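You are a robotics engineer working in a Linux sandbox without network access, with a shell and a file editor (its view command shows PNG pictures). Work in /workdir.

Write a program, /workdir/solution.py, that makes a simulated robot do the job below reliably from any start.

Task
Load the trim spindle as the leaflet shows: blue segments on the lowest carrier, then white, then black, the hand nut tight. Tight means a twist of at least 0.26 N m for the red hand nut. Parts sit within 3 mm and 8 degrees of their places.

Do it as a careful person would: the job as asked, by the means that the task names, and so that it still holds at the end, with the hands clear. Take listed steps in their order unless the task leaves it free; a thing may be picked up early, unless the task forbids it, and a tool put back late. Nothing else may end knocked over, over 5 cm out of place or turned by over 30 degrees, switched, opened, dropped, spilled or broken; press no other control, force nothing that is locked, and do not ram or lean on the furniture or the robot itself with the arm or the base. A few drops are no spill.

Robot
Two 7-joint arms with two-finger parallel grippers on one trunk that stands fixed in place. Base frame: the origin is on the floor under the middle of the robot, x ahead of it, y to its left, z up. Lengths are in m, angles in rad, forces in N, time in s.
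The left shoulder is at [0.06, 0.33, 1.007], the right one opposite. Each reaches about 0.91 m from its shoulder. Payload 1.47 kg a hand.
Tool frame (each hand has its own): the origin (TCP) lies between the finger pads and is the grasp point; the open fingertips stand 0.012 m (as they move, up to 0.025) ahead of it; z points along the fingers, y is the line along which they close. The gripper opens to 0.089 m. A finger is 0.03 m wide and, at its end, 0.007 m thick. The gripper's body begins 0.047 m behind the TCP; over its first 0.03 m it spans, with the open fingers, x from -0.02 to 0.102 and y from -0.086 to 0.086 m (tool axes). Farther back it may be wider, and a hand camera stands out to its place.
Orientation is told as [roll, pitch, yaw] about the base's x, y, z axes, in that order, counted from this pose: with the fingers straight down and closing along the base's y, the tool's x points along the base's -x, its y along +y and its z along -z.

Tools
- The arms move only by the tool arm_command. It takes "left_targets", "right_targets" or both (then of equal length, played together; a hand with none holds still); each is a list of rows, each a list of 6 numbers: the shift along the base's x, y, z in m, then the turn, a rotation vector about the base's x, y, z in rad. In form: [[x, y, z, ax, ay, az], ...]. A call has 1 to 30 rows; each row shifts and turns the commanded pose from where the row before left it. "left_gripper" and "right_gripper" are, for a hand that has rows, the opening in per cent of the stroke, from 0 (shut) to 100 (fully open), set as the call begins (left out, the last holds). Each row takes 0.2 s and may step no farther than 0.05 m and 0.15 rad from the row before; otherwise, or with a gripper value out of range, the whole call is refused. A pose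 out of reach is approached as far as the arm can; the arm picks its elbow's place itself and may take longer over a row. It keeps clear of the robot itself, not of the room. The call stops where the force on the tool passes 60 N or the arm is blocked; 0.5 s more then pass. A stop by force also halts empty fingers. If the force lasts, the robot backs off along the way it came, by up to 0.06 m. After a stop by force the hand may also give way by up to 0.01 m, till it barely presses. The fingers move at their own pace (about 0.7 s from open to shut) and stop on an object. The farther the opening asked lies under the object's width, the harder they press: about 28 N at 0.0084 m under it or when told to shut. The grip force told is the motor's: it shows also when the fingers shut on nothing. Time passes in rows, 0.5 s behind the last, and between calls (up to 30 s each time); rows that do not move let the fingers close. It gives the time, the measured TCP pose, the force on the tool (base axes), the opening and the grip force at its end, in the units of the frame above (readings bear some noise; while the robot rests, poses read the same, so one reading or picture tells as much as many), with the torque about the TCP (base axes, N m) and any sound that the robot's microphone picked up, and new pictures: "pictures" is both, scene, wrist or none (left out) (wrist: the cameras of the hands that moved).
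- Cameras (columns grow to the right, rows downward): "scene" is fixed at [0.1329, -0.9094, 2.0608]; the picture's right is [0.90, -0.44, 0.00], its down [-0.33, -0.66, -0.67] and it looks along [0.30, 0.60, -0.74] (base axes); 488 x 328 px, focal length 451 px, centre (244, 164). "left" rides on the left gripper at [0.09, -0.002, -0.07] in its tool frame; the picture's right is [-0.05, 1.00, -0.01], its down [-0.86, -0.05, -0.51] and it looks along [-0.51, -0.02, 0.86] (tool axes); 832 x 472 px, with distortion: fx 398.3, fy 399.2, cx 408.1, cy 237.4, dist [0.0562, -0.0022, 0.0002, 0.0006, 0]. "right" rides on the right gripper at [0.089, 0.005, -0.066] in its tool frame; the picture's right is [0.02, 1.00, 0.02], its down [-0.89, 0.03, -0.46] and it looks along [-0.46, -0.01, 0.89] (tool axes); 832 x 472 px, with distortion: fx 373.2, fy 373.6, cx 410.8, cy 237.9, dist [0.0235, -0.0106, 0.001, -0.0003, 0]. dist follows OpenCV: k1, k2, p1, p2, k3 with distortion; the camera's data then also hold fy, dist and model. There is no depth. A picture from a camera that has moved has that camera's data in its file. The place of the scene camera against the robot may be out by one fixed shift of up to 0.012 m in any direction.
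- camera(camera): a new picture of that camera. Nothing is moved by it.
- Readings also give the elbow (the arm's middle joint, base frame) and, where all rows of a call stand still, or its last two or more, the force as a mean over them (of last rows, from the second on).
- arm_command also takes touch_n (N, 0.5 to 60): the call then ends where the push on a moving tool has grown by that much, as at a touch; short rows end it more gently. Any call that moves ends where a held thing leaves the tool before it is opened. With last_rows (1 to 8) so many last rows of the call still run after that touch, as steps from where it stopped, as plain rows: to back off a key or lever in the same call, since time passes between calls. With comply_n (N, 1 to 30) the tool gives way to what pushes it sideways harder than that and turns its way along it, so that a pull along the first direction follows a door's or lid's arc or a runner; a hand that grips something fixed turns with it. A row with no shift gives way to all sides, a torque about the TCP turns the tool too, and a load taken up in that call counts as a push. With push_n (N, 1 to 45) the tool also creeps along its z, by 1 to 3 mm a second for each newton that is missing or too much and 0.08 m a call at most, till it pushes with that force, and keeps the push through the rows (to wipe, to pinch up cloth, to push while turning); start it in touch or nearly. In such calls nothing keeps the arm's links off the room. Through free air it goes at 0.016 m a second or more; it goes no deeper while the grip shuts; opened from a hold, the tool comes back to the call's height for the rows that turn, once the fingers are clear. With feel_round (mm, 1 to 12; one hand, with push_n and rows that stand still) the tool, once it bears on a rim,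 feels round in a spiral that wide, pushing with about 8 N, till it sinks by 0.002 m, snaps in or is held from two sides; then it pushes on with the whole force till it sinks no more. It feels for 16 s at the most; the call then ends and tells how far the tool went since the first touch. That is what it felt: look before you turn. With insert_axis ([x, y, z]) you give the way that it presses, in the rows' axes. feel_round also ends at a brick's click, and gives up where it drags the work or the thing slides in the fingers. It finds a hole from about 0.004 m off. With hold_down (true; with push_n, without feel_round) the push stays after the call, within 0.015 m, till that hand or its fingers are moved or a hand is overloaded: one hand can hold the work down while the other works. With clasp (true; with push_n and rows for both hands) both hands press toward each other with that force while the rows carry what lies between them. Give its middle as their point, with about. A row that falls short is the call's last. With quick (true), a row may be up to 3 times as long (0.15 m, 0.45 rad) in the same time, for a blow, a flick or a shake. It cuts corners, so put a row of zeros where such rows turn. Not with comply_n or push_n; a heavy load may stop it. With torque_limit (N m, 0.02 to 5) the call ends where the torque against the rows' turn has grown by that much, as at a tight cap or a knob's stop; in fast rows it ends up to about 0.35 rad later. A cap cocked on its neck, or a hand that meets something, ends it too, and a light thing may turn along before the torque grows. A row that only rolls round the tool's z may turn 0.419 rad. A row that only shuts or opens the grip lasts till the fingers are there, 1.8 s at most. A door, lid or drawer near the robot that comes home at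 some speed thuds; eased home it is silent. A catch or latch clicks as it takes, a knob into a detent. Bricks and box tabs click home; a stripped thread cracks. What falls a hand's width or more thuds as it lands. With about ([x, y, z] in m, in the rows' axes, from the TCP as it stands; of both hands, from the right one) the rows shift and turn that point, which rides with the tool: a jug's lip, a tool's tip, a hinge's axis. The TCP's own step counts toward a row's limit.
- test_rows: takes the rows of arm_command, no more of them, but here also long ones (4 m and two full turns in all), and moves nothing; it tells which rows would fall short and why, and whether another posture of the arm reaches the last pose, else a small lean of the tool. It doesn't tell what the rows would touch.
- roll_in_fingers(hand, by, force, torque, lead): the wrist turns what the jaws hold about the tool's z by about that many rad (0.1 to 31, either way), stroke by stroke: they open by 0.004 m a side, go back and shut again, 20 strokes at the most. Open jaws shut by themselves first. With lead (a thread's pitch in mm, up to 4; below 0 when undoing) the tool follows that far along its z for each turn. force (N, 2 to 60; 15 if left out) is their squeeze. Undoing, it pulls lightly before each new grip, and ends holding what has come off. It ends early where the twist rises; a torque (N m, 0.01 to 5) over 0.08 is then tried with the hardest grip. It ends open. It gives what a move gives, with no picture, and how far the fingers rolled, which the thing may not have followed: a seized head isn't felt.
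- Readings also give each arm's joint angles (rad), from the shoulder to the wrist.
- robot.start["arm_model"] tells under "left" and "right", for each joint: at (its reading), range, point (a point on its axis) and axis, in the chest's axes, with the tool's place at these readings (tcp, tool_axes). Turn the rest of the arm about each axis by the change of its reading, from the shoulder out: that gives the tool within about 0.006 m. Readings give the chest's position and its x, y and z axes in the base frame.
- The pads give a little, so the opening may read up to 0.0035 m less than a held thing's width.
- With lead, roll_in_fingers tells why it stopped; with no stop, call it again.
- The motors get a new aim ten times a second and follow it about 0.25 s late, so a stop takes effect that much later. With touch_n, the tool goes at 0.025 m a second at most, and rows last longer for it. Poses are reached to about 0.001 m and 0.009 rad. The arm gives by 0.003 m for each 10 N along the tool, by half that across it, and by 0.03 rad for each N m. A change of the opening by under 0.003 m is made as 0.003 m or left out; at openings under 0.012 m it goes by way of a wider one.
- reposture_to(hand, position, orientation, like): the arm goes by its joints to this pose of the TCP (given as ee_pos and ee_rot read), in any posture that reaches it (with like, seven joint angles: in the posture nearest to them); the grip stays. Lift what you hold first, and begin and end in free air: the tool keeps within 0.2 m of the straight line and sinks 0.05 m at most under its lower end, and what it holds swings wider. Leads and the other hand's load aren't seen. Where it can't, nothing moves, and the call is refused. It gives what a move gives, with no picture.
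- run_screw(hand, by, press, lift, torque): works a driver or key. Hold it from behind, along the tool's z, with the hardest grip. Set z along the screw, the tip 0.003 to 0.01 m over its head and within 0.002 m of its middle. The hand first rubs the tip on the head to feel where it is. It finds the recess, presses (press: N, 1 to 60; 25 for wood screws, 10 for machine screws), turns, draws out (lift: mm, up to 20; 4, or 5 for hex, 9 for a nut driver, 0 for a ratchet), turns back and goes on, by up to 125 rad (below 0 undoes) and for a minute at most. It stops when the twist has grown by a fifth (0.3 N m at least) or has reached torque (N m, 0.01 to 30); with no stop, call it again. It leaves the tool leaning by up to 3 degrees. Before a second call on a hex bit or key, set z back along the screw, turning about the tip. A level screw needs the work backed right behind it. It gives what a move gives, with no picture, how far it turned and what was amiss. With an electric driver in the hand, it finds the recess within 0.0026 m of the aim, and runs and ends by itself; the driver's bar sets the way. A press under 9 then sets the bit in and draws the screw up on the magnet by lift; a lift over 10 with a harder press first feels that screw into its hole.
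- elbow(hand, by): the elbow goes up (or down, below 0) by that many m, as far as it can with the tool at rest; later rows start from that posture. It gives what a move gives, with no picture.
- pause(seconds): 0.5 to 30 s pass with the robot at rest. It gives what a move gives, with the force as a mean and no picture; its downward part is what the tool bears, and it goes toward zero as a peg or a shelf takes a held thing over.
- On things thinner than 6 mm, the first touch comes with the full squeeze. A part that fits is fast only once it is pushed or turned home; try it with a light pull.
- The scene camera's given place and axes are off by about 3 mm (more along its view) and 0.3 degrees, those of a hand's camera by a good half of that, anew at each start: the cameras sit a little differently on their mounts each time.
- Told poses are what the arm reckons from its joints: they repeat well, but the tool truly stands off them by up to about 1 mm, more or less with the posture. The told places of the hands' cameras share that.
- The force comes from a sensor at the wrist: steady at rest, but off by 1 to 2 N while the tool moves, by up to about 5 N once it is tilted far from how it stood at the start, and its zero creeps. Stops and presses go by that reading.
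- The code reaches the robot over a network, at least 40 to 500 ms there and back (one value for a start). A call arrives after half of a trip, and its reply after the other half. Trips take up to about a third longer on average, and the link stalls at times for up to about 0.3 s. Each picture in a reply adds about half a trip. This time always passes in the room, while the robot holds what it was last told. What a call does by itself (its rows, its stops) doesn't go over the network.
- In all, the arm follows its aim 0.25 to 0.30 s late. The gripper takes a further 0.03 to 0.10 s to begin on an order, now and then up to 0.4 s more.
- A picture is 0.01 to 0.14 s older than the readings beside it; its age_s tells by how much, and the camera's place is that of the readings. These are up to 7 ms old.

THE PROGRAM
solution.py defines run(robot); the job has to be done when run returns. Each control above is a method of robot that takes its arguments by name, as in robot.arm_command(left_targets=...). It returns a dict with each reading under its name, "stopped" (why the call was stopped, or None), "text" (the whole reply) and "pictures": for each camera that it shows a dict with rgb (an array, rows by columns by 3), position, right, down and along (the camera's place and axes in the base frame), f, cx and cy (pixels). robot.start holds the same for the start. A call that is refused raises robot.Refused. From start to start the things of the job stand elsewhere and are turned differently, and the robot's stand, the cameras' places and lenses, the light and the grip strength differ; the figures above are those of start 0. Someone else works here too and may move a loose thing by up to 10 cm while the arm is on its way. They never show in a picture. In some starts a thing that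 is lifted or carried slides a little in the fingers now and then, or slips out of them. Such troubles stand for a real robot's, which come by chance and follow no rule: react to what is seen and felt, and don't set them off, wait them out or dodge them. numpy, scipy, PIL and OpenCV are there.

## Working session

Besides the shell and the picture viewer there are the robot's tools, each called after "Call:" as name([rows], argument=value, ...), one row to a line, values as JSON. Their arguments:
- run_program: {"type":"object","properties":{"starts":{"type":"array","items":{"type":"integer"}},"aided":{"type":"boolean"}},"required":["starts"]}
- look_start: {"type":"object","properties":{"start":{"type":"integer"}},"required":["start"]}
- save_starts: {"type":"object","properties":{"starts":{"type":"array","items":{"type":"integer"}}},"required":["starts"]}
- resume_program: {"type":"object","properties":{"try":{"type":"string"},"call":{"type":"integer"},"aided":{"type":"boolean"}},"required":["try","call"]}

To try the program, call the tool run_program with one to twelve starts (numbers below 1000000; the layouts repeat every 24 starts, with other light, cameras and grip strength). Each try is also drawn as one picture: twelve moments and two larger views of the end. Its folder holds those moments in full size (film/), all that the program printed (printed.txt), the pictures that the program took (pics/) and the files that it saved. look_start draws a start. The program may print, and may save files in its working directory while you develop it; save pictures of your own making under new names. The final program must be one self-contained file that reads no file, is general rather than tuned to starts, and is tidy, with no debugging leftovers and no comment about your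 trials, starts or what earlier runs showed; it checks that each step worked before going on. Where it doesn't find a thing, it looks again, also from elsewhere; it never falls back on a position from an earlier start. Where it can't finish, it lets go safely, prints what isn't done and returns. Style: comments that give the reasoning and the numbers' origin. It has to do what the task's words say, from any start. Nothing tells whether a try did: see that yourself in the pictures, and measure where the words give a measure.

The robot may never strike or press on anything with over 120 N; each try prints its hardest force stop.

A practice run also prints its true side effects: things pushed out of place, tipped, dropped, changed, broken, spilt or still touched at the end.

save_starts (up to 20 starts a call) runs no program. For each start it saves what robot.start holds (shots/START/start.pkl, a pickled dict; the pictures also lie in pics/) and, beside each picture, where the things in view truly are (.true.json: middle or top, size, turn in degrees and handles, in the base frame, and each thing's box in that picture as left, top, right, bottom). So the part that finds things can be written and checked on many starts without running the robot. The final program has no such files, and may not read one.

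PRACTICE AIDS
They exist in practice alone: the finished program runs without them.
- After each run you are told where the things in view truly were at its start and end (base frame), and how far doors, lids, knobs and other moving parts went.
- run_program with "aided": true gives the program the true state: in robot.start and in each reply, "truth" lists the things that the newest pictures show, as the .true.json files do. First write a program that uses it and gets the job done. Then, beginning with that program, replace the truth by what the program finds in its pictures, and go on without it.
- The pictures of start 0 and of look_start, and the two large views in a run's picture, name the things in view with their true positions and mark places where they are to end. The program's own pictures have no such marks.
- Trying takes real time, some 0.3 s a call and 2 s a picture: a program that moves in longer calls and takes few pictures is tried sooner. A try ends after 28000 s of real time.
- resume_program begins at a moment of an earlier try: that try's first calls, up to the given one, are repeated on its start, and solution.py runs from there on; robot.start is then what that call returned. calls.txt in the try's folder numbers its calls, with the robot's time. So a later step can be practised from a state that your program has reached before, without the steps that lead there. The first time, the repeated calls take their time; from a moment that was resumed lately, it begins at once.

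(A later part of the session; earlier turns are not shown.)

```bash
cd /workdir && wc -l src/*.py dev/*.py && cat src/a_geometry.py
```

```text
   316 src/a_geometry.py
   303 src/b_vision.py
   135 src/c_arm.py
   192 src/d_scene.py
   250 src/e_plan.py
   415 src/f_job.py
    54 dev/base.py
     9 dev/cam.py
    36 dev/fing.py
    27 dev/kin.py
   127 dev/meas.py
    38 dev/meas2.py
    44 dev/meas3.py
     7 dev/mont.py
    12 dev/off.py
    10 dev/q1.py
     6 dev/q2.py
    26 dev/q3.py
    13 dev/q4.py
    25 dev/survey.py
    10 dev/survey_run.py
    32 dev/tdet.py
    20 dev/tplan.py
    16 dev/tsurvey.py
  2123 total
"""Load the trim spindle in the leaflet's order: carrier, four blue segments, carrier,
four white, carrier, four black, then the hand nut, tight.

Everything is found with the hand cameras, by fitting the parts' edges to the pictures.
A part is looked at again just before it is gripped, and once more in the fingers
together with its place. Touch and a picture tell whether it went home. What lies where
no hand can take it straight to its place is first set down somewhere handier.

Poses are 4 x 4 matrices in the base frame, lengths are in m and angles in rad.
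"""
import copy
from collections import namedtuple
from functools import lru_cache

import cv2
import numpy as np
from scipy import ndimage
from scipy.spatial.transform import Rotation

MM = 1e-3
DEG = np.pi / 180
QUARTER = np.pi / 2
HANDS = ("left", "right")
TIERS = ("blue", "white", "black")      # from the lowest carrier up


# ------------------------------------------------------------------------------- poses

def pose(shift=(0, 0, 0), turn=(0, 0, 0)):
    T = np.eye(4)
    T[:3, :3] = cv2.Rodrigues(np.array(turn, float))[0]
    T[:3, 3] = shift
    return T


def yawed(angle):
    return pose(turn=(0, 0, angle))


def raised(T, height):
    return pose((0, 0, height)) @ T


def at_height(T, z):
    T = T.copy()
    T[..., 2, 3] = z
    return T


def apply(T, points):
    return np.asarray(points) @ T[:3, :3].T + T[:3, 3]


def local(T, points):
    return (np.asarray(points) - T[:3, 3]) @ T[:3, :3]


def turn_of(T):
    return Rotation.from_matrix(T[:3, :3]).as_rotvec()


def yaw_of(T):
    """The turn about the vertical that is left when any lean is taken out."""
    return np.arctan2(T[1, 0] - T[0, 1], T[0, 0] + T[1, 1])


def levelled(T):
    return pose(T[:3, 3], (0, 0, yaw_of(T)))


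def tilt_of(T):
    return np.arccos(np.clip(T[2, 2], -1, 1))


def apart(A, B):
    """Distance between two poses as seen from above."""
    return np.linalg.norm((A - B)[..., :2, 3], axis=-1)


def wrap(angle, period=2 * np.pi):
    return (angle + period / 2) % period - period / 2


def unit(v):
    return v / np.maximum(np.linalg.norm(v, axis=-1, keepdims=True), 1e-12)


inv = np.linalg.inv


# ------------------------------------------------------------------- the parts' shapes
# Sizes are in mm, measured in close pictures, for a set whose stand is 120 mm across.
# The whole set comes some per cent larger or smaller; that scale is found at run time.
# An edge is a row of samples, each with its place and its direction.

def polar(r, angle, z):
    return r * np.cos(angle), r * np.sin(angle), z


def arc(r, z, count, half=np.pi, middle=0.0):
    a = middle + half * ((np.arange(count) + 0.5) * 2 / count - 1)
    return np.c_[r * np.cos(a), r * np.sin(a), 0 * a + z, -np.sin(a), np.cos(a), 0 * a]


def line(p, q, count=5):
    p, q = np.array(p, float), np.array(q, float)
    along = np.linspace(0.15, 0.85, count)[:, None]     # corners blur, so they are left out
    return np.c_[p + (q - p) * along, np.tile(unit(q - p), (count, 1))]


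def square(half, z):
    corners = [polar(half * 2 ** 0.5, (k + 0.5) * QUARTER, z) for k in range(5)]
    return np.vstack([line(p, q) for p, q in zip(corners, corners[1:])])


# A segment is a band 10.7 wide round a radius of 48.8. Its end faces stand at 31.5 degrees
# to its middle and 3.85 off the centre. A pocket is the same band, grown by its play.
BAND_RADIUS, BAND_HALF, END_ANGLE, END_OFFSET = 48.8, 5.35, 31.5 * DEG, 3.85
POCKET_PLAY = 1.25
CHORD_X, CHORD = 44.05, 63.0        # where the band's outer corners lie, and how far apart


def band_corners(grown):
    """Radius and angle of the band's inner and outer corner."""
    radii = BAND_RADIUS - BAND_HALF - grown, BAND_RADIUS + BAND_HALF + grown
    return [(r, END_ANGLE + np.arcsin((END_OFFSET + grown) / r)) for r in radii]


def band(grown, z, middle=0.0):
    corners = band_corners(grown)
    sides = [arc(r, z, 16, 0.95 * a, middle) for r, a in corners]
    ends = [line(*[polar(r, middle + s * a, z) for r, a in corners]) for s in (1, -1)]
    return np.vstack(sides + ends)


def outside_band(r, angle):
    return np.maximum(abs(r - BAND_RADIUS) - BAND_HALF,
                      r * np.sin(np.minimum(abs(angle) - END_ANGLE, QUARTER)) - END_OFFSET)


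class Segment:
    """Origin: on the underside, midway between the outer corners; x points outward."""
    name = "segment"
    radius, height, grip_width = 33.0, 13.0, CHORD
    outline_z, period = 11.7, 2 * np.pi     # above the outline it has a chamfer
    rounds = []
    edges = np.vstack([band(0, 0), band(0, 11.7), band(-1.05, 13)]
                      + [line(polar(r, s * a, 0), polar(r, s * a, 11.7))
                         for r, a in band_corners(0) for s in (1, -1)])
    edges[:, 0] -= CHORD_X
    skin = arc(BAND_RADIUS, 13, 15, 30 * DEG)[:, :3] - (CHORD_X, 0, 0)
    chamfer = band(-0.6, 12.4)[:, :3] - (CHORD_X, 0, 0)
    halo = band(6, 4)[:, :3] - (CHORD_X, 0, 0)

    @staticmethod
    def inside(x, y, z):
        off = outside_band(np.hypot(x + CHORD_X, y), np.arctan2(y, x + CHORD_X))
        return (z > 0) & (z < 13) & (off < np.interp(z, (11.7, 13), (0, -1.05)))


class Carrier:
    """A plate with four pockets, and a round hub with a square bore."""
    name = "carrier"
    radius, height, grip_width = 61.8, 32.0, 30.0
    outline_z, period = 6.3, QUARTER
    pocket_floor = 3.0
    rounds = [(14.75, 6.3, 31.2)]
    edges = np.vstack([arc(61.8, 0, 72), arc(61.8, 6.3, 96), arc(14.75, 6.3, 24),
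                       arc(14.75, 31.2, 32), square(6.4, 31.2)]
                      + [band(POCKET_PLAY + grown, z, k * QUARTER)
                         for k in range(4) for grown, z in ((0.15, 6.3), (0, 3))])
    skin = arc(34, 6.3, 24)[:, :3]

    @staticmethod
    def inside(x, y, z):
        r = np.hypot(x, y)
        off = outside_band(r, wrap(np.arctan2(y, x), QUARTER))
        plate = (r < 61.8) & (z < np.where(off < POCKET_PLAY + 0.15, 3, 6.3))
        return (z > 0) & (plate | (r < 14.7) & (z < 31.2)) & (np.maximum(abs(x), abs(y)) > 6.4)


class Stand:
    """A chamfered foot, a square post with a chamfered end, and an M8 stud."""
    name = "stand"
    radius, height, grip_width = 60.0, 126.0, 12.0
    outline_z, period = 12.0, QUARTER
    foot, shoulder = 16.0, 110.0
    rounds = [(3.8, 110, 125)]
    edges = np.vstack([arc(60, 0, 64), arc(60, 12, 80), arc(56, 16, 48), square(6, 16),
                       square(6, 108), square(4.1, 110), arc(3, 126, 10)]
                      + [line((x, y, 8), (x, y, 120), 24) for x in (6, -6) for y in (6, -6)])
    skin = arc(42, 16, 24)[:, :3]

    @staticmethod
    def inside(x, y, z):
        r = np.hypot(x, y)
        foot = (z < 16) & (r < np.interp(z, (12, 16), (60, 56)))
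        post = (z < 110) & (np.maximum(abs(x), abs(y)) < np.interp(z, (108, 110), (6, 4.1)))
        stud = (z < 126) & (r < np.interp(z, (125, 126), (3.75, 3)))
        return (z > 0) & (foot | post | stud)


class Nut:
    """A faceted knob, taken as round, on a narrower collar."""
    name = "nut"
    radius, height, grip_width = 18.1, 20.0, 37.0
    outline_z, period = 20.0, None
    pitch = 1.25                        # M8
    rounds = [(18.1, 9, 20)]
    edges = np.vstack([arc(18.1, 20, 56), arc(18.1, 9, 42), arc(4.15, 20, 20)])
    skin = arc(11, 20, 12)[:, :3]

    @staticmethod
    def inside(x, y, z):
        r = np.hypot(x, y)
        return (z > 0) & (z < 20) & (r > 4.15) & (r < np.where(z > 9, 18.05, 12))


class Fingertips:
    """The outline that the fully open fingers show their camera, in the tool frame."""
    radius, height = 55.0, 12.0
    rounds = []
    edges = np.vstack([edge for s in (1, -1) for edge in (
        line((-14, s * 44.4, 11.27), (14, s * 44.4, 11.27), 12),
        line((15, s * 46.2, 11.07), (15, s * 52, 11.07), 6),
        line((15, s * 51.96, -2), (15, s * 51.96, 12), 8),
        line((-14.58, s * 44.4, -18), (-14.58, s * 44.4, 10), 10))])

    @staticmethod
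    def inside(x, y, z):
        return np.zeros(x.shape, bool)


class Part:
    def __init__(self, shape, T, scale, colour=None):
        self.shape, self.T, self.scale, self.colour = shape, T, scale, colour
        self.seen_from = np.inf         # the distance of the closest look at it

    def __str__(self):
        return f"{self.colour} segment" if self.shape is Segment else self.shape.name

    def at(self, T):
        return Part(self.shape, T, self.scale, self.colour)

    def size(self, nominal_mm):
        return np.multiply(nominal_mm, self.scale * MM)

    def points(self, nominal_mm):
        return apply(self.T, self.size(nominal_mm))

    def middle(self):
        return self.points((0, 0, self.shape.outline_z))

    def hull(self):
        """Points all over the part, for checking clearances."""
        return self.points(np.vstack([self.shape.edges[:, :3], self.shape.skin]))

    def surround(self):
        """A ring of points on the bench, outside the part's own shadow."""
        return self.points(arc(self.shape.radius + 16, 0, 48)[:, :3])

    def contains(self, points):
        p = local(self.T, points) / self.size(1)
        near = ((abs(p[..., 0]) < self.shape.radius) & (abs(p[..., 1]) < self.shape.radius)
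                & (p[..., 2] < self.shape.height))
        near[near] = self.shape.inside(*p[near].T)
        return near


# -------------------------------------------------------------------- the hand's shape

STROKE = 0.0888
DOWN = pose(turn=(0, np.pi, 0))         # the tool's axes at roll = pitch = yaw = 0


def fingertip(opening):
    """How far the tips stand ahead of the TCP. They swing on links of 55 mm, which gives
    the 12 mm (open) and 25 mm (at the most) that the robot's data name."""
    return np.sqrt(0.055 ** 2 - (opening / 2 - 0.0091) ** 2) - 0.030


def hand_boxes(opening):
    """The hand as boxes (low corner, high corner) in the tool frame, from the robot's data
    and from pictures that one hand took of the other. The first six move with the jaws."""
    half, tip = opening / 2 / MM, fingertip(opening) / MM
    jaw = [((-15, half, tip - 15), (15, half + 7.5, tip)),                  # fingertip
           ((-16, half, tip - 45), (16, half + 13, tip - 15)),              # finger
           ((-16, half - 3, tip - 100), (16, half + 50, tip - 42))]         # links
    mirrored = [((a[0], -b[1], a[2]), (b[0], -a[1], b[2])) for a, b in jaw]
    fixed = [((-23, -52, -78), (33, 52, -47)),                              # palm
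             ((-38, -52, -160), (42, 52, -78)),                             # body
             ((-52, -18, -118), (-28, 18, -75)),                            # box on its back
             ((33, -10, -125), (70, 10, -80)),                              # camera's arm
             ((65, -24, -100), (110, 24, -54)),                             # camera
             ((-55, -55, -290), (55, 55, -160))]                            # wrist
    return np.array(jaw + mirrored + fixed) * MM


@lru_cache
def hand_points(opening):
    """Points all over those boxes, so close that not even the stud could pass between."""
    points = []
    for low, high in hand_boxes(opening):
        ticks = [np.linspace(a, b, 2 + int((b - a) / 0.011)) for a, b in zip(low, high)]
        grid = np.stack(np.meshgrid(*ticks), axis=-1).reshape(-1, 3)
        points.append(grid[((grid == low) | (grid == high)).any(1)])
    return np.vstack(points)


def gap_to_boxes(points, boxes):
    """Each point's distance from the nearest box, along the axes; below 0 inside one."""
    gap = np.full(points.shape[:-1], np.inf)
    for low, high in boxes:
        off = np.maximum(low - points, points - high)
        gap = np.minimum(gap, np.maximum(np.maximum(off[..., 0], off[..., 1]), off[..., 2]))
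    return gap
```

```bash
cd /workdir && cat src/b_vision.py
```

```text
# --------------------------------------------------------- fitting a part to a picture

class View:
    """A hand camera's picture, with the poses of the camera and the tool."""

    def __init__(self, picture, camera, tool, opening):
        self.camera, self.tool, self.opening = camera, tool, opening
        self.focal = np.array([picture["f"], picture.get("fy", picture["f"])])
        self.centre = np.array([picture["cx"], picture["cy"]])
        self.dist = picture.get("dist", np.zeros(5))
        self.rgb = cv2.GaussianBlur(np.asarray(picture["rgb"], np.float32), (0, 0), 0.6)
        # An edge counts by half when it is three times as steep as the picture's grain.
        grain = np.median(np.linalg.norm(np.diff(self.rgb[::4], axis=1), axis=2))
        self.faint = max(5.0, 3 * grain)

    def from_tool(self):
        """The same picture, for things whose pose is told in the tool frame."""
        view = copy.copy(self)
        view.camera, view.tool = inv(self.tool) @ self.camera, np.eye(4)
        return view

    def project(self, points):
        c = local(self.camera, points)
        x, y = (np.clip(c[..., k] / np.maximum(c[..., 2], MM), -1.5, 1.5) for k in (0, 1))
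        k1, k2, p1, p2, k3 = self.dist
        rr = x * x + y * y
        gain = 1 + rr * (k1 + rr * (k2 + rr * k3))
        return self.centre + self.focal * np.stack(
            [x * gain + 2 * p1 * x * y + p2 * (rr + 2 * x * x),
             y * gain + 2 * p2 * x * y + p1 * (rr + 2 * y * y)], axis=-1)

    def frames(self, pixels):
        """Whether pixels lie in the picture, and not right at its border."""
        return ((pixels > 5) & (pixels < np.array(self.rgb.shape[1::-1]) - 6)).all(-1)

    def sees(self, points, parts=()):
        """Whether points are in the picture and hidden by neither fingers nor parts."""
        seen = self.frames(self.project(points))
        rays = self.camera[:3, 3] - points[seen]
        in_hand = local(self.tool, self.camera[:3, 3] - unit(rays)[:, None] * np.minimum(
            np.arange(0.06, 0.17, 0.004), np.linalg.norm(rays, axis=1)[:, None])[..., None])
        hidden = (gap_to_boxes(in_hand, hand_boxes(self.opening)[:6]) < MM).any(1)
        steps = points[seen, None] + unit(rays)[:, None] * np.geomspace(3e-4, 0.14, 48)[:, None]
        for part in parts:
            hidden |= part.contains(steps).any(1)
        seen[seen] = ~hidden
        return seen

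    def sample(self, pixels, image=None):
        at = pixels.astype(np.float32).reshape(len(pixels), -1, 2)
        image = self.rgb if image is None else image
        values = cv2.remap(image, at, None, cv2.INTER_CUBIC, borderMode=cv2.BORDER_REPLICATE)
        return values.reshape(pixels.shape[:-1] + image.shape[2:])

    def share(self, mask, points):
        """The share of the points that fall on a mask of the picture."""
        pixels = self.project(points)
        return (self.frames(pixels) & (self.sample(pixels, mask) > 0.5)).mean()

    def shades(self, points):
        """The colours at points, as logarithms, so that a change of light only adds to them."""
        return np.log(self.sample(self.project(points)).clip(0) + 10)


def spread(xy=0.0, z=0.0, tilt=0.0, yaw=0.0, scale=0.0):
    """How far a guessed pose may be out (1 sigma), in mm and degrees."""
    return np.array([xy * MM, xy * MM, z * MM, tilt * DEG, tilt * DEG, yaw * DEG, scale])


def visible_edges(part, view, others):
    """For the part's edge samples that show: pixel, direction across the edge, and how far
    the edge moves that way for a shift, turn or growth of the part."""
    eye = local(part.T, view.camera[:3, 3]) / part.size(1)
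    edges = [part.shape.edges]
    for r, low, high in part.shape.rounds:      # a round wall's outline depends on the eye
        half = np.arccos(min(1.0, r / np.hypot(*eye[:2])))
        for a in np.arctan2(eye[1], eye[0]) + np.array([half, -half]):
            edges.append(line(polar(r, a, low), polar(r, a, high)))
    edges = np.vstack(edges)
    points = part.points(edges[:, :3])
    seen = (view.frames(view.project(points)) if part.shape is Fingertips
            else view.sees(points, [part, *others]))
    edges, points = edges[seen], points[seen]
    pixels = view.project(points)
    moves = (view.project(points[:, None] + part.T[:3, :3].T * 1e-5) - pixels[:, None]) / 1e-5
    across = unit(np.einsum("nk,nkj->nj", edges[:, 3:], moves))[:, ::-1] * (-1, 1)
    shift = np.einsum("nkj,nj->nk", moves, across)
    arm = part.size(edges[:, :3])
    return pixels, across, np.c_[shift, np.cross(arm, shift), (arm * shift).sum(1)]


def edges_near(view, pixels, across, steps):
    """The picture's edges on a short line across each sample: place and strength (0 to 1)."""
    lines = pixels[:, None] + across[:, None] * steps[:, None]
    along = across[:, None, ::-1] * (1.2, -1.2)
    colours = sum(view.sample(lines + k * along) for k in (-1, 0, 1)) / 3
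    slope = np.linalg.norm(colours[:, 2:] - colours[:, :-2], axis=2)
    before, here, after = slope[:, :-2], slope[:, 1:-1], slope[:, 2:]
    peak = (here > before) & (here >= after) & (here > view.faint / 2)
    between = np.where(peak, (before - after) / (before - 2 * here + after - 1e-6), 0) / 4
    return steps[2:-2] + between, peak * here ** 2 / (here ** 2 + view.faint ** 2)


def fit(part, views, doubt, others=()):
    """Move the part, within `doubt` (see spread), till its edges lie on the pictures'.
    Returns how well the pictures bear them out, from 0 to 1."""
    free = doubt > 0
    moved = np.zeros(free.sum())        # in units of the doubt
    for searching in (True, False):
        samples = [(view, *visible_edges(part, view, others)) for view in views]
        samples = [s for s in samples if len(s[1]) >= 20]
        if not samples:
            return 0.0
        slope = np.vstack([s[3] for s in samples])[:, free] * doubt[free]
        reach = 6 + searching * min(50, int(2.5 * np.linalg.norm(slope, axis=1).max()))
        steps = np.arange(-reach, reach + 0.1, 0.5)
        place, strength = map(np.vstack, zip(*(edges_near(*s[:3], steps) for s in samples)))
        seeds = likely_moves(slope, strength, reach) if searching else [0 * moved]
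        strongest = np.argsort(-strength, axis=1)[:, :4 + reach // 4]
        place, strength = (np.take_along_axis(a, strongest, 1) for a in (place, strength))
        results = [settle(slope, place, strength, seed, moved) for seed in seeds]
        support, move = max(results, key=lambda r: r[0] - 0.002 * r[1] @ r[1])
        moved += move
        change = np.zeros(7)
        change[free] = move * doubt[free]
        part.T = part.T @ pose(change[:3], change[3:6])
        part.scale *= 1 + change[6]
    return support


def likely_moves(slope, strength, reach):
    """Of many moves spread over the doubt, the few that bring most samples near an edge."""
    blur = max(2.0, reach / 8)
    near = ndimage.gaussian_filter1d(ndimage.maximum_filter1d(strength, int(2 * blur) + 1), blur)
    moves = np.random.default_rng(0).normal(size=(1500, slope.shape[1]))
    rows = np.arange(0, len(slope), 1 + len(slope) // 400)
    columns = np.rint(2 * moves @ slope[rows].T).astype(int) + near.shape[1] // 2
    score = near[rows, np.clip(columns, 0, near.shape[1] - 1)].mean(1)
    return [0 * moves[0], *moves[np.argsort(-score)[:8]]]


def settle(slope, place, strength, move, moved):
    """Least squares that draws each sample to the edges near it, ever more narrowly."""
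    for width in (2.5, 2, 1.5, 1.2, 1, 0.8, 0.7, 0.7, 0.7):     # pixels
        pull = strength * np.exp(-0.5 * ((place - (slope @ move)[:, None]) / width) ** 2)
        total = pull.sum(1)
        weighted = slope.T * total / (total + 0.3) / (2 * width) ** 2
        aim = (pull * place).sum(1) / (total + 1e-9)
        move = np.linalg.solve(weighted @ slope + np.eye(len(move)), weighted @ aim - moved)
    return pull.max(1).mean(), move


# ----------------------------------------------------------- finding parts in a picture

SUPPORTED = 0.4         # a true part's edges are borne out by 0.5 to 0.8, chance ones less
BENCH_GUESS = 0.75      # a bench's usual height; it serves only till the true one is measured
COLOURS = {Segment: TIERS, Carrier: ("red",), Nut: ("red",), Stand: ("black",)}


def bare_bench(view, known):
    """Where the picture shows bare bench, as an image of 0 and 1: the even stretches that
    take in points known to be bare, and have their colour but for shadows."""
    known = view.project(known)
    columns, rows = known[view.frames(known)].astype(int).T
    if len(rows) < 20:
        return np.zeros(view.rgb.shape[:2], np.float32)
    shade = np.log(cv2.GaussianBlur(view.rgb, (0, 0), 1.3) + 10)
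    slope = np.linalg.norm(np.hypot(*np.gradient(shade, axis=(0, 1))), axis=2)
    shade -= np.median(shade[rows, columns], axis=0)
    even = ((slope < max(0.02, 3 * np.median(slope[rows, columns])))
            & (np.ptp(shade, axis=2) < 0.16) & (abs(shade[..., 1] + 0.15) < 0.55))
    labels, _ = ndimage.label(ndimage.binary_opening(even, iterations=4))
    share = np.bincount(labels[rows, columns], minlength=labels.max() + 1) / len(rows)
    return ((share > 0.1)[labels] & (labels > 0)).astype(np.float32)


def looks_like(part, view):
    """The name of the part's colour, or None if it is no such part. Colours are judged
    against the bench round the part, which takes out the light and the camera's cast."""
    skin, surround = (points[view.sees(points)]
                      for points in (part.points(part.shape.skin), part.surround()))
    if len(skin) < 8 or len(surround) < 12:
        return None
    bench = np.median(view.shades(surround), axis=0)
    own = view.shades(skin) - bench
    if part.shape is Segment:
        # Many a chance edge has a segment's curve. A true one is of one colour, and on each
        # of its four sides it stands out from bench that lies close round it.
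        even = abs(np.diff(own, axis=0)).max() < 0.28
        # Glare can make a black top brighter than the bench, but not the chamfer too.
        own, halo = (view.shades(part.points(p)) - bench for p in (Segment.chamfer, Segment.halo))
        distinct = ((np.ptp(halo, axis=1) < 0.2) & (halo[:, 1] > -0.7) & (halo[:, 1] < 0.22)
                    & (abs(own - halo).max(1) > 0.15))
        if not even or min(side.mean() for side in np.split(distinct, (16, 32, 37))) < 0.55:
            return None
    red, green, blue = np.median(own, axis=0)
    if abs(red - blue) > 0.4:
        return "red" if red > blue else "blue"      # the carriers' orange counts as red
    return "white" if green > 0.05 and part.shape is Segment else "black"


def outline_matches(view, shape, bench, scale):
    """Poses on the bench where the picture has the shape's level outline, the best first.
    The picture is laid flat at the outline's height, where the outline has its true form."""
    cell = 1.5 * MM
    side = np.arange(-0.5, 0.5, cell)   # farther off, the view is too slanted
    x, y = view.camera[0, 3] + side, view.camera[1, 3] + side
    z = bench + shape.outline_z * scale * MM

    def pixels_of(xs, ys):
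        return view.project(np.stack(np.broadcast_arrays(xs[:, None], ys, z), axis=-1))

    framed = ndimage.binary_dilation(view.frames(pixels_of(x[::10], y[::10])))
    if not framed.any():
        return []
    x, y = x[framed.any(1).repeat(10)[:len(x)]], y[framed.any(0).repeat(10)[:len(y)]]
    pixels = pixels_of(x, y)
    pixels_per_cell = cell * view.focal[0] / (view.camera[2, 3] - z)
    flat = view.sample(pixels, cv2.GaussianBlur(view.rgb, (0, 0), 0.3 * pixels_per_cell))
    slope = (cv2.Sobel(flat, -1, 0, 1) + 1j * cv2.Sobel(flat, -1, 1, 0)) / 8
    # Squaring doubles the angle, so it is all one which side of an edge is the brighter.
    field = (slope ** 2).sum(2) / ((abs(slope) ** 2).sum(2) + view.faint ** 2)
    field *= view.frames(pixels)

    outline = shape.edges[(shape.edges[:, 2] == shape.outline_z) & (shape.edges[:, 5] == 0)]
    half = int(shape.radius * scale * MM / cell) + 2
    yaws = np.arange(0, shape.period, 7.5 * DEG) if shape in (Segment, Carrier) else [0.0]
    scores = []
    for yaw in yaws:
        at = (outline[:, 0] + 1j * outline[:, 1]) * np.exp(1j * yaw) * scale * MM / cell
        direction = (outline[:, 3] + 1j * outline[:, 4]) * np.exp(1j * yaw)
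        kernel = np.zeros((2 * half + 1, 2 * half + 1), np.complex64)
        np.add.at(kernel, tuple(np.rint([at.real, at.imag]).astype(int) + half),
                  -direction ** 2 / len(at))
        scores.append(sum(cv2.filter2D(f(field), -1, f(kernel), borderType=cv2.BORDER_CONSTANT)
                          for f in (np.real, np.imag)))
    scores = np.array(scores)
    best = scores.max(0)
    peaks = np.argwhere((best == ndimage.maximum_filter(best, 5)) & (best > 0.42))
    return [pose((x[i], y[j], bench), (0, 0, yaws[scores[:, i, j].argmax()]))
            for i, j in sorted(peaks, key=lambda peak: -best[tuple(peak)])]


def overlap(a, b):
    """Whether two finds take up the same room, so that they can't both be true."""
    (cores, reach), (other_cores, other_reach) = (
        (part.points(Segment.skin), 5.5) if part.shape is Segment
        else (part.T[None, :3, 3], part.shape.radius - 5) for part in (a, b))
    gaps = np.linalg.norm((cores[:, None] - other_cores)[..., :2], axis=-1)
    return gaps.min() < a.size(reach + other_reach)


def find_parts(view, bare, bench, scale):
    """The parts that stand upright on the bench in this picture. Each has bare bench round
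    much of it, which the drawings on the leaflet have not."""
    found = []
    for shape in (Carrier, Stand, Nut, Segment):
        finds = []
        for T in outline_matches(view, shape, bench, scale)[:150 if shape is Segment else 20]:
            part = Part(shape, T, scale)
            if (view.share(bare, part.surround()) < 0.25
                    or any(overlap(part, other) for other in found)
                    or looks_like(part, view) not in COLOURS[shape]
                    or view.sees(part.hull()).mean() < (0.85 if shape is Segment else 0.55)):
                continue
            support = fit_upright(part, view)
            part.colour = looks_like(part, view)
            if support > SUPPORTED and part.colour in COLOURS[shape]:
                finds.append((support, part))
        for _, part in sorted(finds, key=lambda find: -find[0]):
            if not any(overlap(part, other) for other in found):
                found.append(part)
    return found


def fit_upright(part, view):
    """Fit a part of which the outline has been found."""
    support = fit(part, [view], spread(xy=2, yaw=3 if part.shape.period else 0))
    if part.shape is Stand:             # its round foot doesn't tell how the post is turned
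        trials = [part.at(part.T @ yawed(a * DEG)) for a in range(-30, 60, 15)]
        supports = [fit(trial, [view], spread(xy=0.5, yaw=4)) for trial in trials]
        support, part.T = max(supports), trials[np.argmax(supports)].T
    return support


def triangulate_carrier(views):
    """A carrier that the last picture and an earlier one show, with its size and height.
    One picture alone can't tell a small, near carrier from a large, far one."""
    view, eye = views[-1], views[-1].camera[:3, 3]
    guesses = [Part(Carrier, T, 1, "red") for z in BENCH_GUESS + np.arange(-0.06, 0.06, 0.008)
               for T in outline_matches(view, Carrier, z, 1)[:2]]
    finds = [(fit(part, [view], spread(xy=2, z=3, yaw=3)), part)
             for part in guesses if looks_like(part, view) == "red"]
    for support, part in sorted(finds, key=lambda find: -find[0])[:3]:
        for other in views[:-1]:
            trials = [Part(Carrier, pose((s - 1) * (part.T[:3, 3] - eye)) @ part.T, s, "red")
                      for s in np.arange(0.86, 1.15, 0.02)]
            supports = [fit(trial, [other], spread(xy=1)) for trial in trials]
            best = trials[np.argmax(supports)]
            if min(support, max(supports)) > SUPPORTED and other.sees(best.hull()).mean() > 0.6:
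                fit(best, [view, other], spread(xy=4, z=8, yaw=1, scale=0.02))
                return best
    return None
```

```bash
cd /workdir && cat src/c_arm.py src/d_scene.py
```

```text
# ---------------------------------------------------------------------------- the arms
# From the robot's arm model: shoulder to elbow, elbow to wrist, the angle between that
# line and the forearm's own axis, and the wrist's place behind and beside the TCP.
UPPER_ARM, FOREARM, FOREARM_KINK = 0.2976, 0.3511, 0.2227
WRIST_BEHIND, WRIST_BESIDE = 0.2468, 0.076
REACH = 0.644           # shoulder to wrist; the straight arm is 0.649
ROLL_RANGE = 2.85       # the last joint's 3.05, less 0.2 for where the arm puts its elbow
HOME_JOINTS = [0, -0.7, 0, 2.4, 0, 1.4, 0]  # drawn in, the elbow up, every twist at mid range
STILL = [0.0] * 6


class Setback(Exception):
    """A step went wrong. Things are then looked at afresh, and the rest is planned anew."""


class Hand:
    def __init__(self, robot, name):
        self.robot, self.name, self.reading = robot, name, robot.start
        self.shoulder = np.add(robot.start["chest position"],
                               robot.start["arm_model"][name]["point"][0])
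        self.camera_errors = []
        self.held = None                # the part in the fingers, posed in the tool frame
        self.parked = False

    def read(self, what):
        return self.reading[f"{self.name}_{what}"]

    @property
    def T(self):
        turn = Rotation.from_euler("xyz", self.read("ee_rot")).as_rotvec()
        return pose(self.read("ee_pos"), turn) @ DOWN

    def posture(self, T):
        """For tool poses, with the elbow up: the wrist's place, the forearm's direction, and
        the last joint's roll, which is 0 with the camera turned away from the shoulder."""
        x, z = T[..., :3, 0], T[..., :3, 2]
        behind = T[..., :3, 3] - WRIST_BEHIND * z - self.shoulder
        forearm = unit(behind * (1, 1, 0))
        for _ in range(4):              # wrist and forearm depend on each other
            beside = unit(np.cross(z, np.cross(forearm, z)))
            wrist = behind - WRIST_BESIDE * beside
            span = np.linalg.norm(wrist, axis=-1, keepdims=True)
            cosine = (span ** 2 + FOREARM ** 2 - UPPER_ARM ** 2) / (2 * span * FOREARM)
            rise = np.arcsin(wrist[..., 2:] / span) - np.arccos(cosine.clip(-1, 1)) - FOREARM_KINK
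            forearm = unit(wrist * (1, 1, 0)) * np.cos(rise) + np.sin(rise) * (0, 0, 1)
        roll = np.arctan2((np.cross(x, beside) * z).sum(-1), (x * beside).sum(-1))
        return wrist + self.shoulder, forearm, roll

    def reaches(self, T, spare):
        """Whether tool poses are in reach, with that many mm and a third as many degrees to
        spare. The wrist must stay bent: a straight one flips over at any sideways move."""
        wrist, forearm, roll = self.posture(T)
        return ((np.linalg.norm(wrist - self.shoulder, axis=-1) < REACH - spare * MM)
                & ((forearm * T[..., :3, 2]).sum(-1) < np.cos((14 + spare / 3) * DEG))
                & (abs(roll) < ROLL_RANGE - spare / 3 * DEG))

    def forearm_points(self, T):
        """The underside of wrist and forearm, which come low when the tool leans."""
        wrist, forearm, _ = self.posture(T)
        along, across = np.mgrid[-0.25:0.06:0.012, -0.1:0.1:0.012].reshape(2, -1, 1)
        return wrist + along * forearm + across * unit(np.cross(forearm, (0, 0, 1))) - (0, 0, 0.06)

    def way(self, A, B, pace=0.04):
        """Poses on the straight way from A to B, a row apart. The tool turns that way round
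        which keeps the last joint off its stops."""
        yaws = [yaw_of(T @ DOWN) for T in (A, B)]
        leans = [turn_of(T @ DOWN @ yawed(-yaw)) for T, yaw in zip((A, B), yaws)]
        roll = self.posture(B)[2] - self.posture(A)[2]
        turn = roll + wrap(yaws[1] - yaws[0] - roll)
        shift, lean = (B - A)[:3, 3], leans[1] - leans[0]
        count = 1 + int(max(np.linalg.norm(shift) / pace,
                            (abs(turn) + np.linalg.norm(lean)) / 0.14))
        return [pose(A[:3, 3] + t * shift, leans[0] + t * lean) @ yawed(yaws[0] + t * turn) @ DOWN
                for t in np.linspace(0, 1, count + 1)[1:]]

    def command(self, rows, opening=None, **options):
        """Play rows. Returns why they stopped early, if they did."""
        if opening is not None:
            options[f"{self.name}_gripper"] = float(min(100 * opening / STROKE, 100))
        for first in range(0, len(rows), 30):
            options[f"{self.name}_targets"] = np.array(rows[first:first + 30], float).tolist()
            self.reading, self.parked = self.robot.arm_command(**options), False
            if self.reading["stopped"]:
                break
        if self.held and "left the tool" in (self.reading["stopped"] or ""):
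            part, self.held = self.held, None
            raise Setback(f"the {part} slipped out of the fingers")
        return self.reading["stopped"]

    def go(self, *corners, pace=0.04, **options):
        """Go by straight lines through these poses. Returns whether a touch ended it."""
        poses = [self.T]
        for corner in corners:          # the arm lags by a row, so it rests at each corner
            poses += self.way(poses[-1], corner, pace) + [corner, corner]
        rows = [[*(B - A)[:3, 3], *turn_of(B @ inv(A))] for A, B in zip(poses, poses[1:-2])]
        stopped = self.command(rows, **options)
        if stopped and "touch_n" not in options:
            raise Setback(f"the {self.name} arm {stopped}")
        miss = inv(corners[-1]) @ self.T
        if not stopped and (np.linalg.norm(miss[:3, 3]) > 8 * MM
                            or np.linalg.norm(turn_of(miss)) > 4 * DEG):
            raise Setback(f"the {self.name} arm fell short")
        return bool(stopped)

    def jaws(self, opening):
        self.command([STILL], opening)

    def park(self):
        """Draw the arm in before its shoulder, out of the other's way. Going there by the
        joints also brings the elbow back up, away from the wall beside the bench."""
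        if not self.parked:
            self.reading = self.robot.reposture_to(
                hand=self.name, position=(self.shoulder + (0.28, 0, 0.03)).tolist(),
                orientation=[0, 0, np.pi], like=HOME_JOINTS)
            self.parked = True

    def look(self):
        """A picture from this hand. The camera's told place is out by a few mm; where the
        fully open fingertips show in the pictures tells by how much."""
        picture = self.robot.camera(camera=self.name)["pictures"][self.name]
        camera = pose(picture["position"])
        camera[:3, :3] = np.transpose([picture[axis] for axis in ("right", "down", "along")])
        view = View(picture, camera, self.T, self.read("width"))
        if view.opening > STROKE - MM and len(self.camera_errors) < 12:
            tips = Part(Fingertips, np.eye(4), 1)
            if fit(tips, [view.from_tool()], spread(xy=2, z=2)) > 0.6:
                self.camera_errors.append(tips.T[:3, 3])
        if self.camera_errors:
            camera[:3, 3] -= view.tool[:3, :3] @ np.median(self.camera_errors, axis=0)
        return view

    def looking_down(self, x, y, z):
        """The tool pose that puts the camera at this point, looking straight down. On its
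        mount it is turned by 30 degrees toward the fingers."""
        return pose((x, y, z), (0, -30 * DEG, 0)) @ yawed(np.pi) @ DOWN @ pose((-0.09, 0, 0.07))
# -------------------------------------------------------------- what stands on the bench

CELL = 2 * MM
MAP = np.stack(np.mgrid[0.2:1.15:CELL, -0.75:0.85:CELL], axis=-1)   # all that the arms reach
KIT = {(Carrier, "red"): 3, (Nut, "red"): 1, **{(Segment, tier): 4 for tier in TIERS}}


def cells_of(points):
    index = np.rint((points[..., :2] - MAP[0, 0]) / CELL).astype(int)
    return tuple(index[..., k].clip(0, MAP.shape[k] - 1) for k in (0, 1))


def disc(radius):
    side = np.arange(-int(radius / CELL), int(radius / CELL) + 1) * CELL
    return (np.hypot(side, side[:, None]) <= radius + CELL / 4).astype(np.uint8)


def depth_in(mask):
    """For each cell, how far it lies inside the mask."""
    return cv2.distanceTransform(mask.astype(np.uint8), cv2.DIST_L2, 5) * CELL


def enclosed(clouds, margin):
    """The cells that lie within a margin of any of these clouds' convex outlines."""
    mask = np.zeros(MAP.shape[:2], np.uint8)
    for points in clouds:
        corners = np.stack(cells_of(points)[::-1], axis=-1).astype(np.int32)
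        cv2.fillConvexPoly(mask, cv2.convexHull(corners), 1)
    return cv2.dilate(mask, disc(margin)) > 0


def covered(parts, margin):
    return enclosed([part.hull() for part in parts], margin)


class Scene:
    def __init__(self, carrier):
        self.bench, self.scale = carrier.T[2, 3], carrier.scale
        self.stand = None
        self.stack = []                 # what sits on the stand, in the order it was put on
        self.loose = [carrier]
        # The cells of the map that are known to be bench, with nothing on it but parts.
        self.clear = np.zeros(MAP.shape[:2], bool)
        self.footprints = []            # points over which parts have stood

    @property
    def parts(self):
        return self.loose + self.stack + ([self.stand] if self.stand else [])

    @property
    def carriers(self):
        return [part for part in self.stack if part.shape is Carrier]

    @property
    def top(self):
        """The part that the next one goes onto."""
        return [self.stand, *self.carriers][-1]

    @property
    def top_tier(self):
        """The segments on the top carrier."""
        above = self.stack[self.stack.index(self.top) + 1:] if self.stack else []
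        return [part for part in above if part.shape is Segment]

    @property
    def aloft(self):
        """The TCP's height at which the fingers pass 15 mm or more over the stud."""
        return self.bench + (Stand.height * self.scale + 40) * MM

    def missing(self):
        kinds = [(part.shape, part.colour) for part in self.loose + self.stack]
        return [kind for kind, count in KIT.items() if kinds.count(kind) < count]

    def forget_sightings(self):
        for part in self.parts:
            part.seen_from = np.inf

    def complete(self):
        """Whether the stand has been seen since then, and no part is unaccounted for."""
        return self.stand.seen_from < np.inf and not self.missing()

    def wanted(self):
        """The kind of part that the leaflet asks for next, and the seats that are free for
        it, as poses relative to the top part."""
        tier, step = divmod(len(self.stack), 5)
        top = self.top
        if step:
            pocket = pose(top.size((CHORD_X, 0, Carrier.pocket_floor)))
            seats = [yawed(k * QUARTER) @ pocket for k in range(4)]
            return (Segment, TIERS[tier]), [seat for seat in seats if all(
                apart(top.T @ seat, part.T) > 0.02 for part in self.top_tier)]
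        seat = pose(top.size((0, 0, Carrier.height if tier else Stand.foot)))
        if tier == len(TIERS):
            return (Nut, "red"), [seat]
        # A carrier has some slack on the post, so it is squared to the post itself.
        return (Carrier, "red"), [seat @ yawed(yaw_of(self.stand.T) - yaw_of(top.T))]

    def work_area(self):
        """The clear cells among the parts. Beyond them a wall might pass for bench."""
        return self.clear & enclosed([np.vstack(self.footprints)], 0.02)

    def bare_in(self, view):
        if not self.clear.any():
            return bare_bench(view, self.loose[0].surround())
        known = (self.clear & ~covered(self.parts, 0.02))[::3, ::3]
        return bare_bench(view, np.insert(MAP[::3, ::3][known], 2, self.bench, axis=-1))

    def observe(self, view):
        """Take in what a picture shows: bare bench, parts, and places that parts have left."""
        bare = self.bare_in(view)
        pixels = view.project(np.insert(MAP, 2, self.bench, axis=-1))
        self.clear |= view.frames(pixels) & (view.sample(pixels, bare) > 0.5)
        if self.stack and view.sees(self.top.hull()).mean() > 0.7:
            if self.track_spindle(view, trust=False):
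                self.stand.seen_from = 0
        finds = find_parts(view, bare, self.bench, self.scale)
        noted = [self.note(find, view) for find in finds]
        self.loose = [part for part in self.loose if part in noted
                      or view.share(bare, part.points(part.shape.skin)) < 0.6]
        self.footprints += [find.hull()[::8] for find in finds]
        # Edges, and the strips that parts hide, never show as bare.
        self.clear = cv2.morphologyEx((self.clear | covered(finds, 0.012)).astype(np.uint8),
                                      cv2.MORPH_CLOSE, disc(0.008)) > 0

    def note(self, find, view):
        """Enter a find, as the known part that lay there or as a new one."""
        find.seen_from = np.linalg.norm(find.middle() - view.camera[:3, 3])
        if find.shape is Stand:
            if self.stack:
                return None
            known = self.stand = self.stand or find
            self.loose = [part for part in self.loose if not overlap(part, find)]
        elif self.stand and overlap(find, self.stand):
            return None
        else:
            there = [part for part in self.loose if overlap(part, find)]
            known = next((part for part in there if part.shape is find.shape), find)
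            if known is find and any(part.shape.radius > find.shape.radius for part in there):
                return None             # a stretch of a larger part's rim
            self.loose = [part for part in self.loose if part not in there] + [known]
        if find.seen_from < known.seen_from or apart(find.T, known.T) > 6 * MM:
            turn = wrap(yaw_of(find.T) - yaw_of(known.T), find.shape.period or 2 * np.pi)
            known.T = pose(find.T[:3, 3], (0, 0, yaw_of(known.T) + turn * (find.shape is not Nut)))
            known.colour, known.seen_from = find.colour, find.seen_from
        return known

    def track_spindle(self, view, hidden_by=(), trust=True):
        """Find the top part in a picture, and move the whole spindle along with it. From a
        picture not to be trusted for fine work, only a gross move is taken. Returns
        whether the spindle was found."""
        top = self.top
        others = [*hidden_by, *(part for part in [self.stand, *self.stack] if part is not top)]
        seen = top.at(top.T)
        if fit(seen, [view], spread(xy=2.5, yaw=2 * (top.shape is Carrier)), others) < SUPPORTED:
            trials = [top.at(T) for T in outline_matches(view, top.shape, top.T[2, 3], top.scale)]
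            seen = next((trial for trial in trials[:4] if looks_like(trial, view) == top.colour
                         and fit_upright(trial, view) > SUPPORTED), None)
            if seen is None:
                return False
            turn = wrap(yaw_of(seen.T) - yaw_of(top.T), QUARTER)
            seen.T = pose(seen.T[:3, 3], (0, 0, yaw_of(top.T) + turn))
        if trust or apart(seen.T, top.T) > 6 * MM:
            self.move_spindle(seen.T @ inv(top.T))
        return True

    def move_spindle(self, change):
        for part in [self.stand, *self.stack]:
            part.T = change @ part.T


class Obstacles:
    """How high things reach over each cell of the map, widened by a margin. Of whatever is
    neither bench nor part only the outline is known, so it is taken to rise from there:
    steeply like a bottle, or gently like the leaflet, which leans back at 50 degrees."""
    STEEP, GENTLE = 6.0, 1.3

    def __init__(self, scene, parts, margin, slope):
        before_bench = ~np.maximum.accumulate(scene.clear) & (MAP[..., 0] < 0.6)
        depth = depth_in(~scene.clear & ~(before_bench & scene.clear.any(0)))
        heights = (depth > 0) * np.minimum(0.03 + slope * depth, 0.3)
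        for part in parts:
            hull = part.hull()
            np.maximum.at(heights, cells_of(hull), hull[:, 2] - scene.bench)
        self.top = scene.bench + cv2.dilate(heights, disc(margin))

    def admit(self, hand, T, points, spare=MM):
        """Whether the arm and these points of the tool frame pass over everything. The
        fingers' shape is known best; what is behind them gets 5 mm more."""
        spare = spare + 5 * MM * (points[:, 2] < -0.02)
        points, arm = apply(T, points), hand.forearm_points(T)
        return ((points[:, 2] - spare > self.top[cells_of(points)]).all()
                and (arm[:, 2] > self.top[cells_of(arm)]).all())
```

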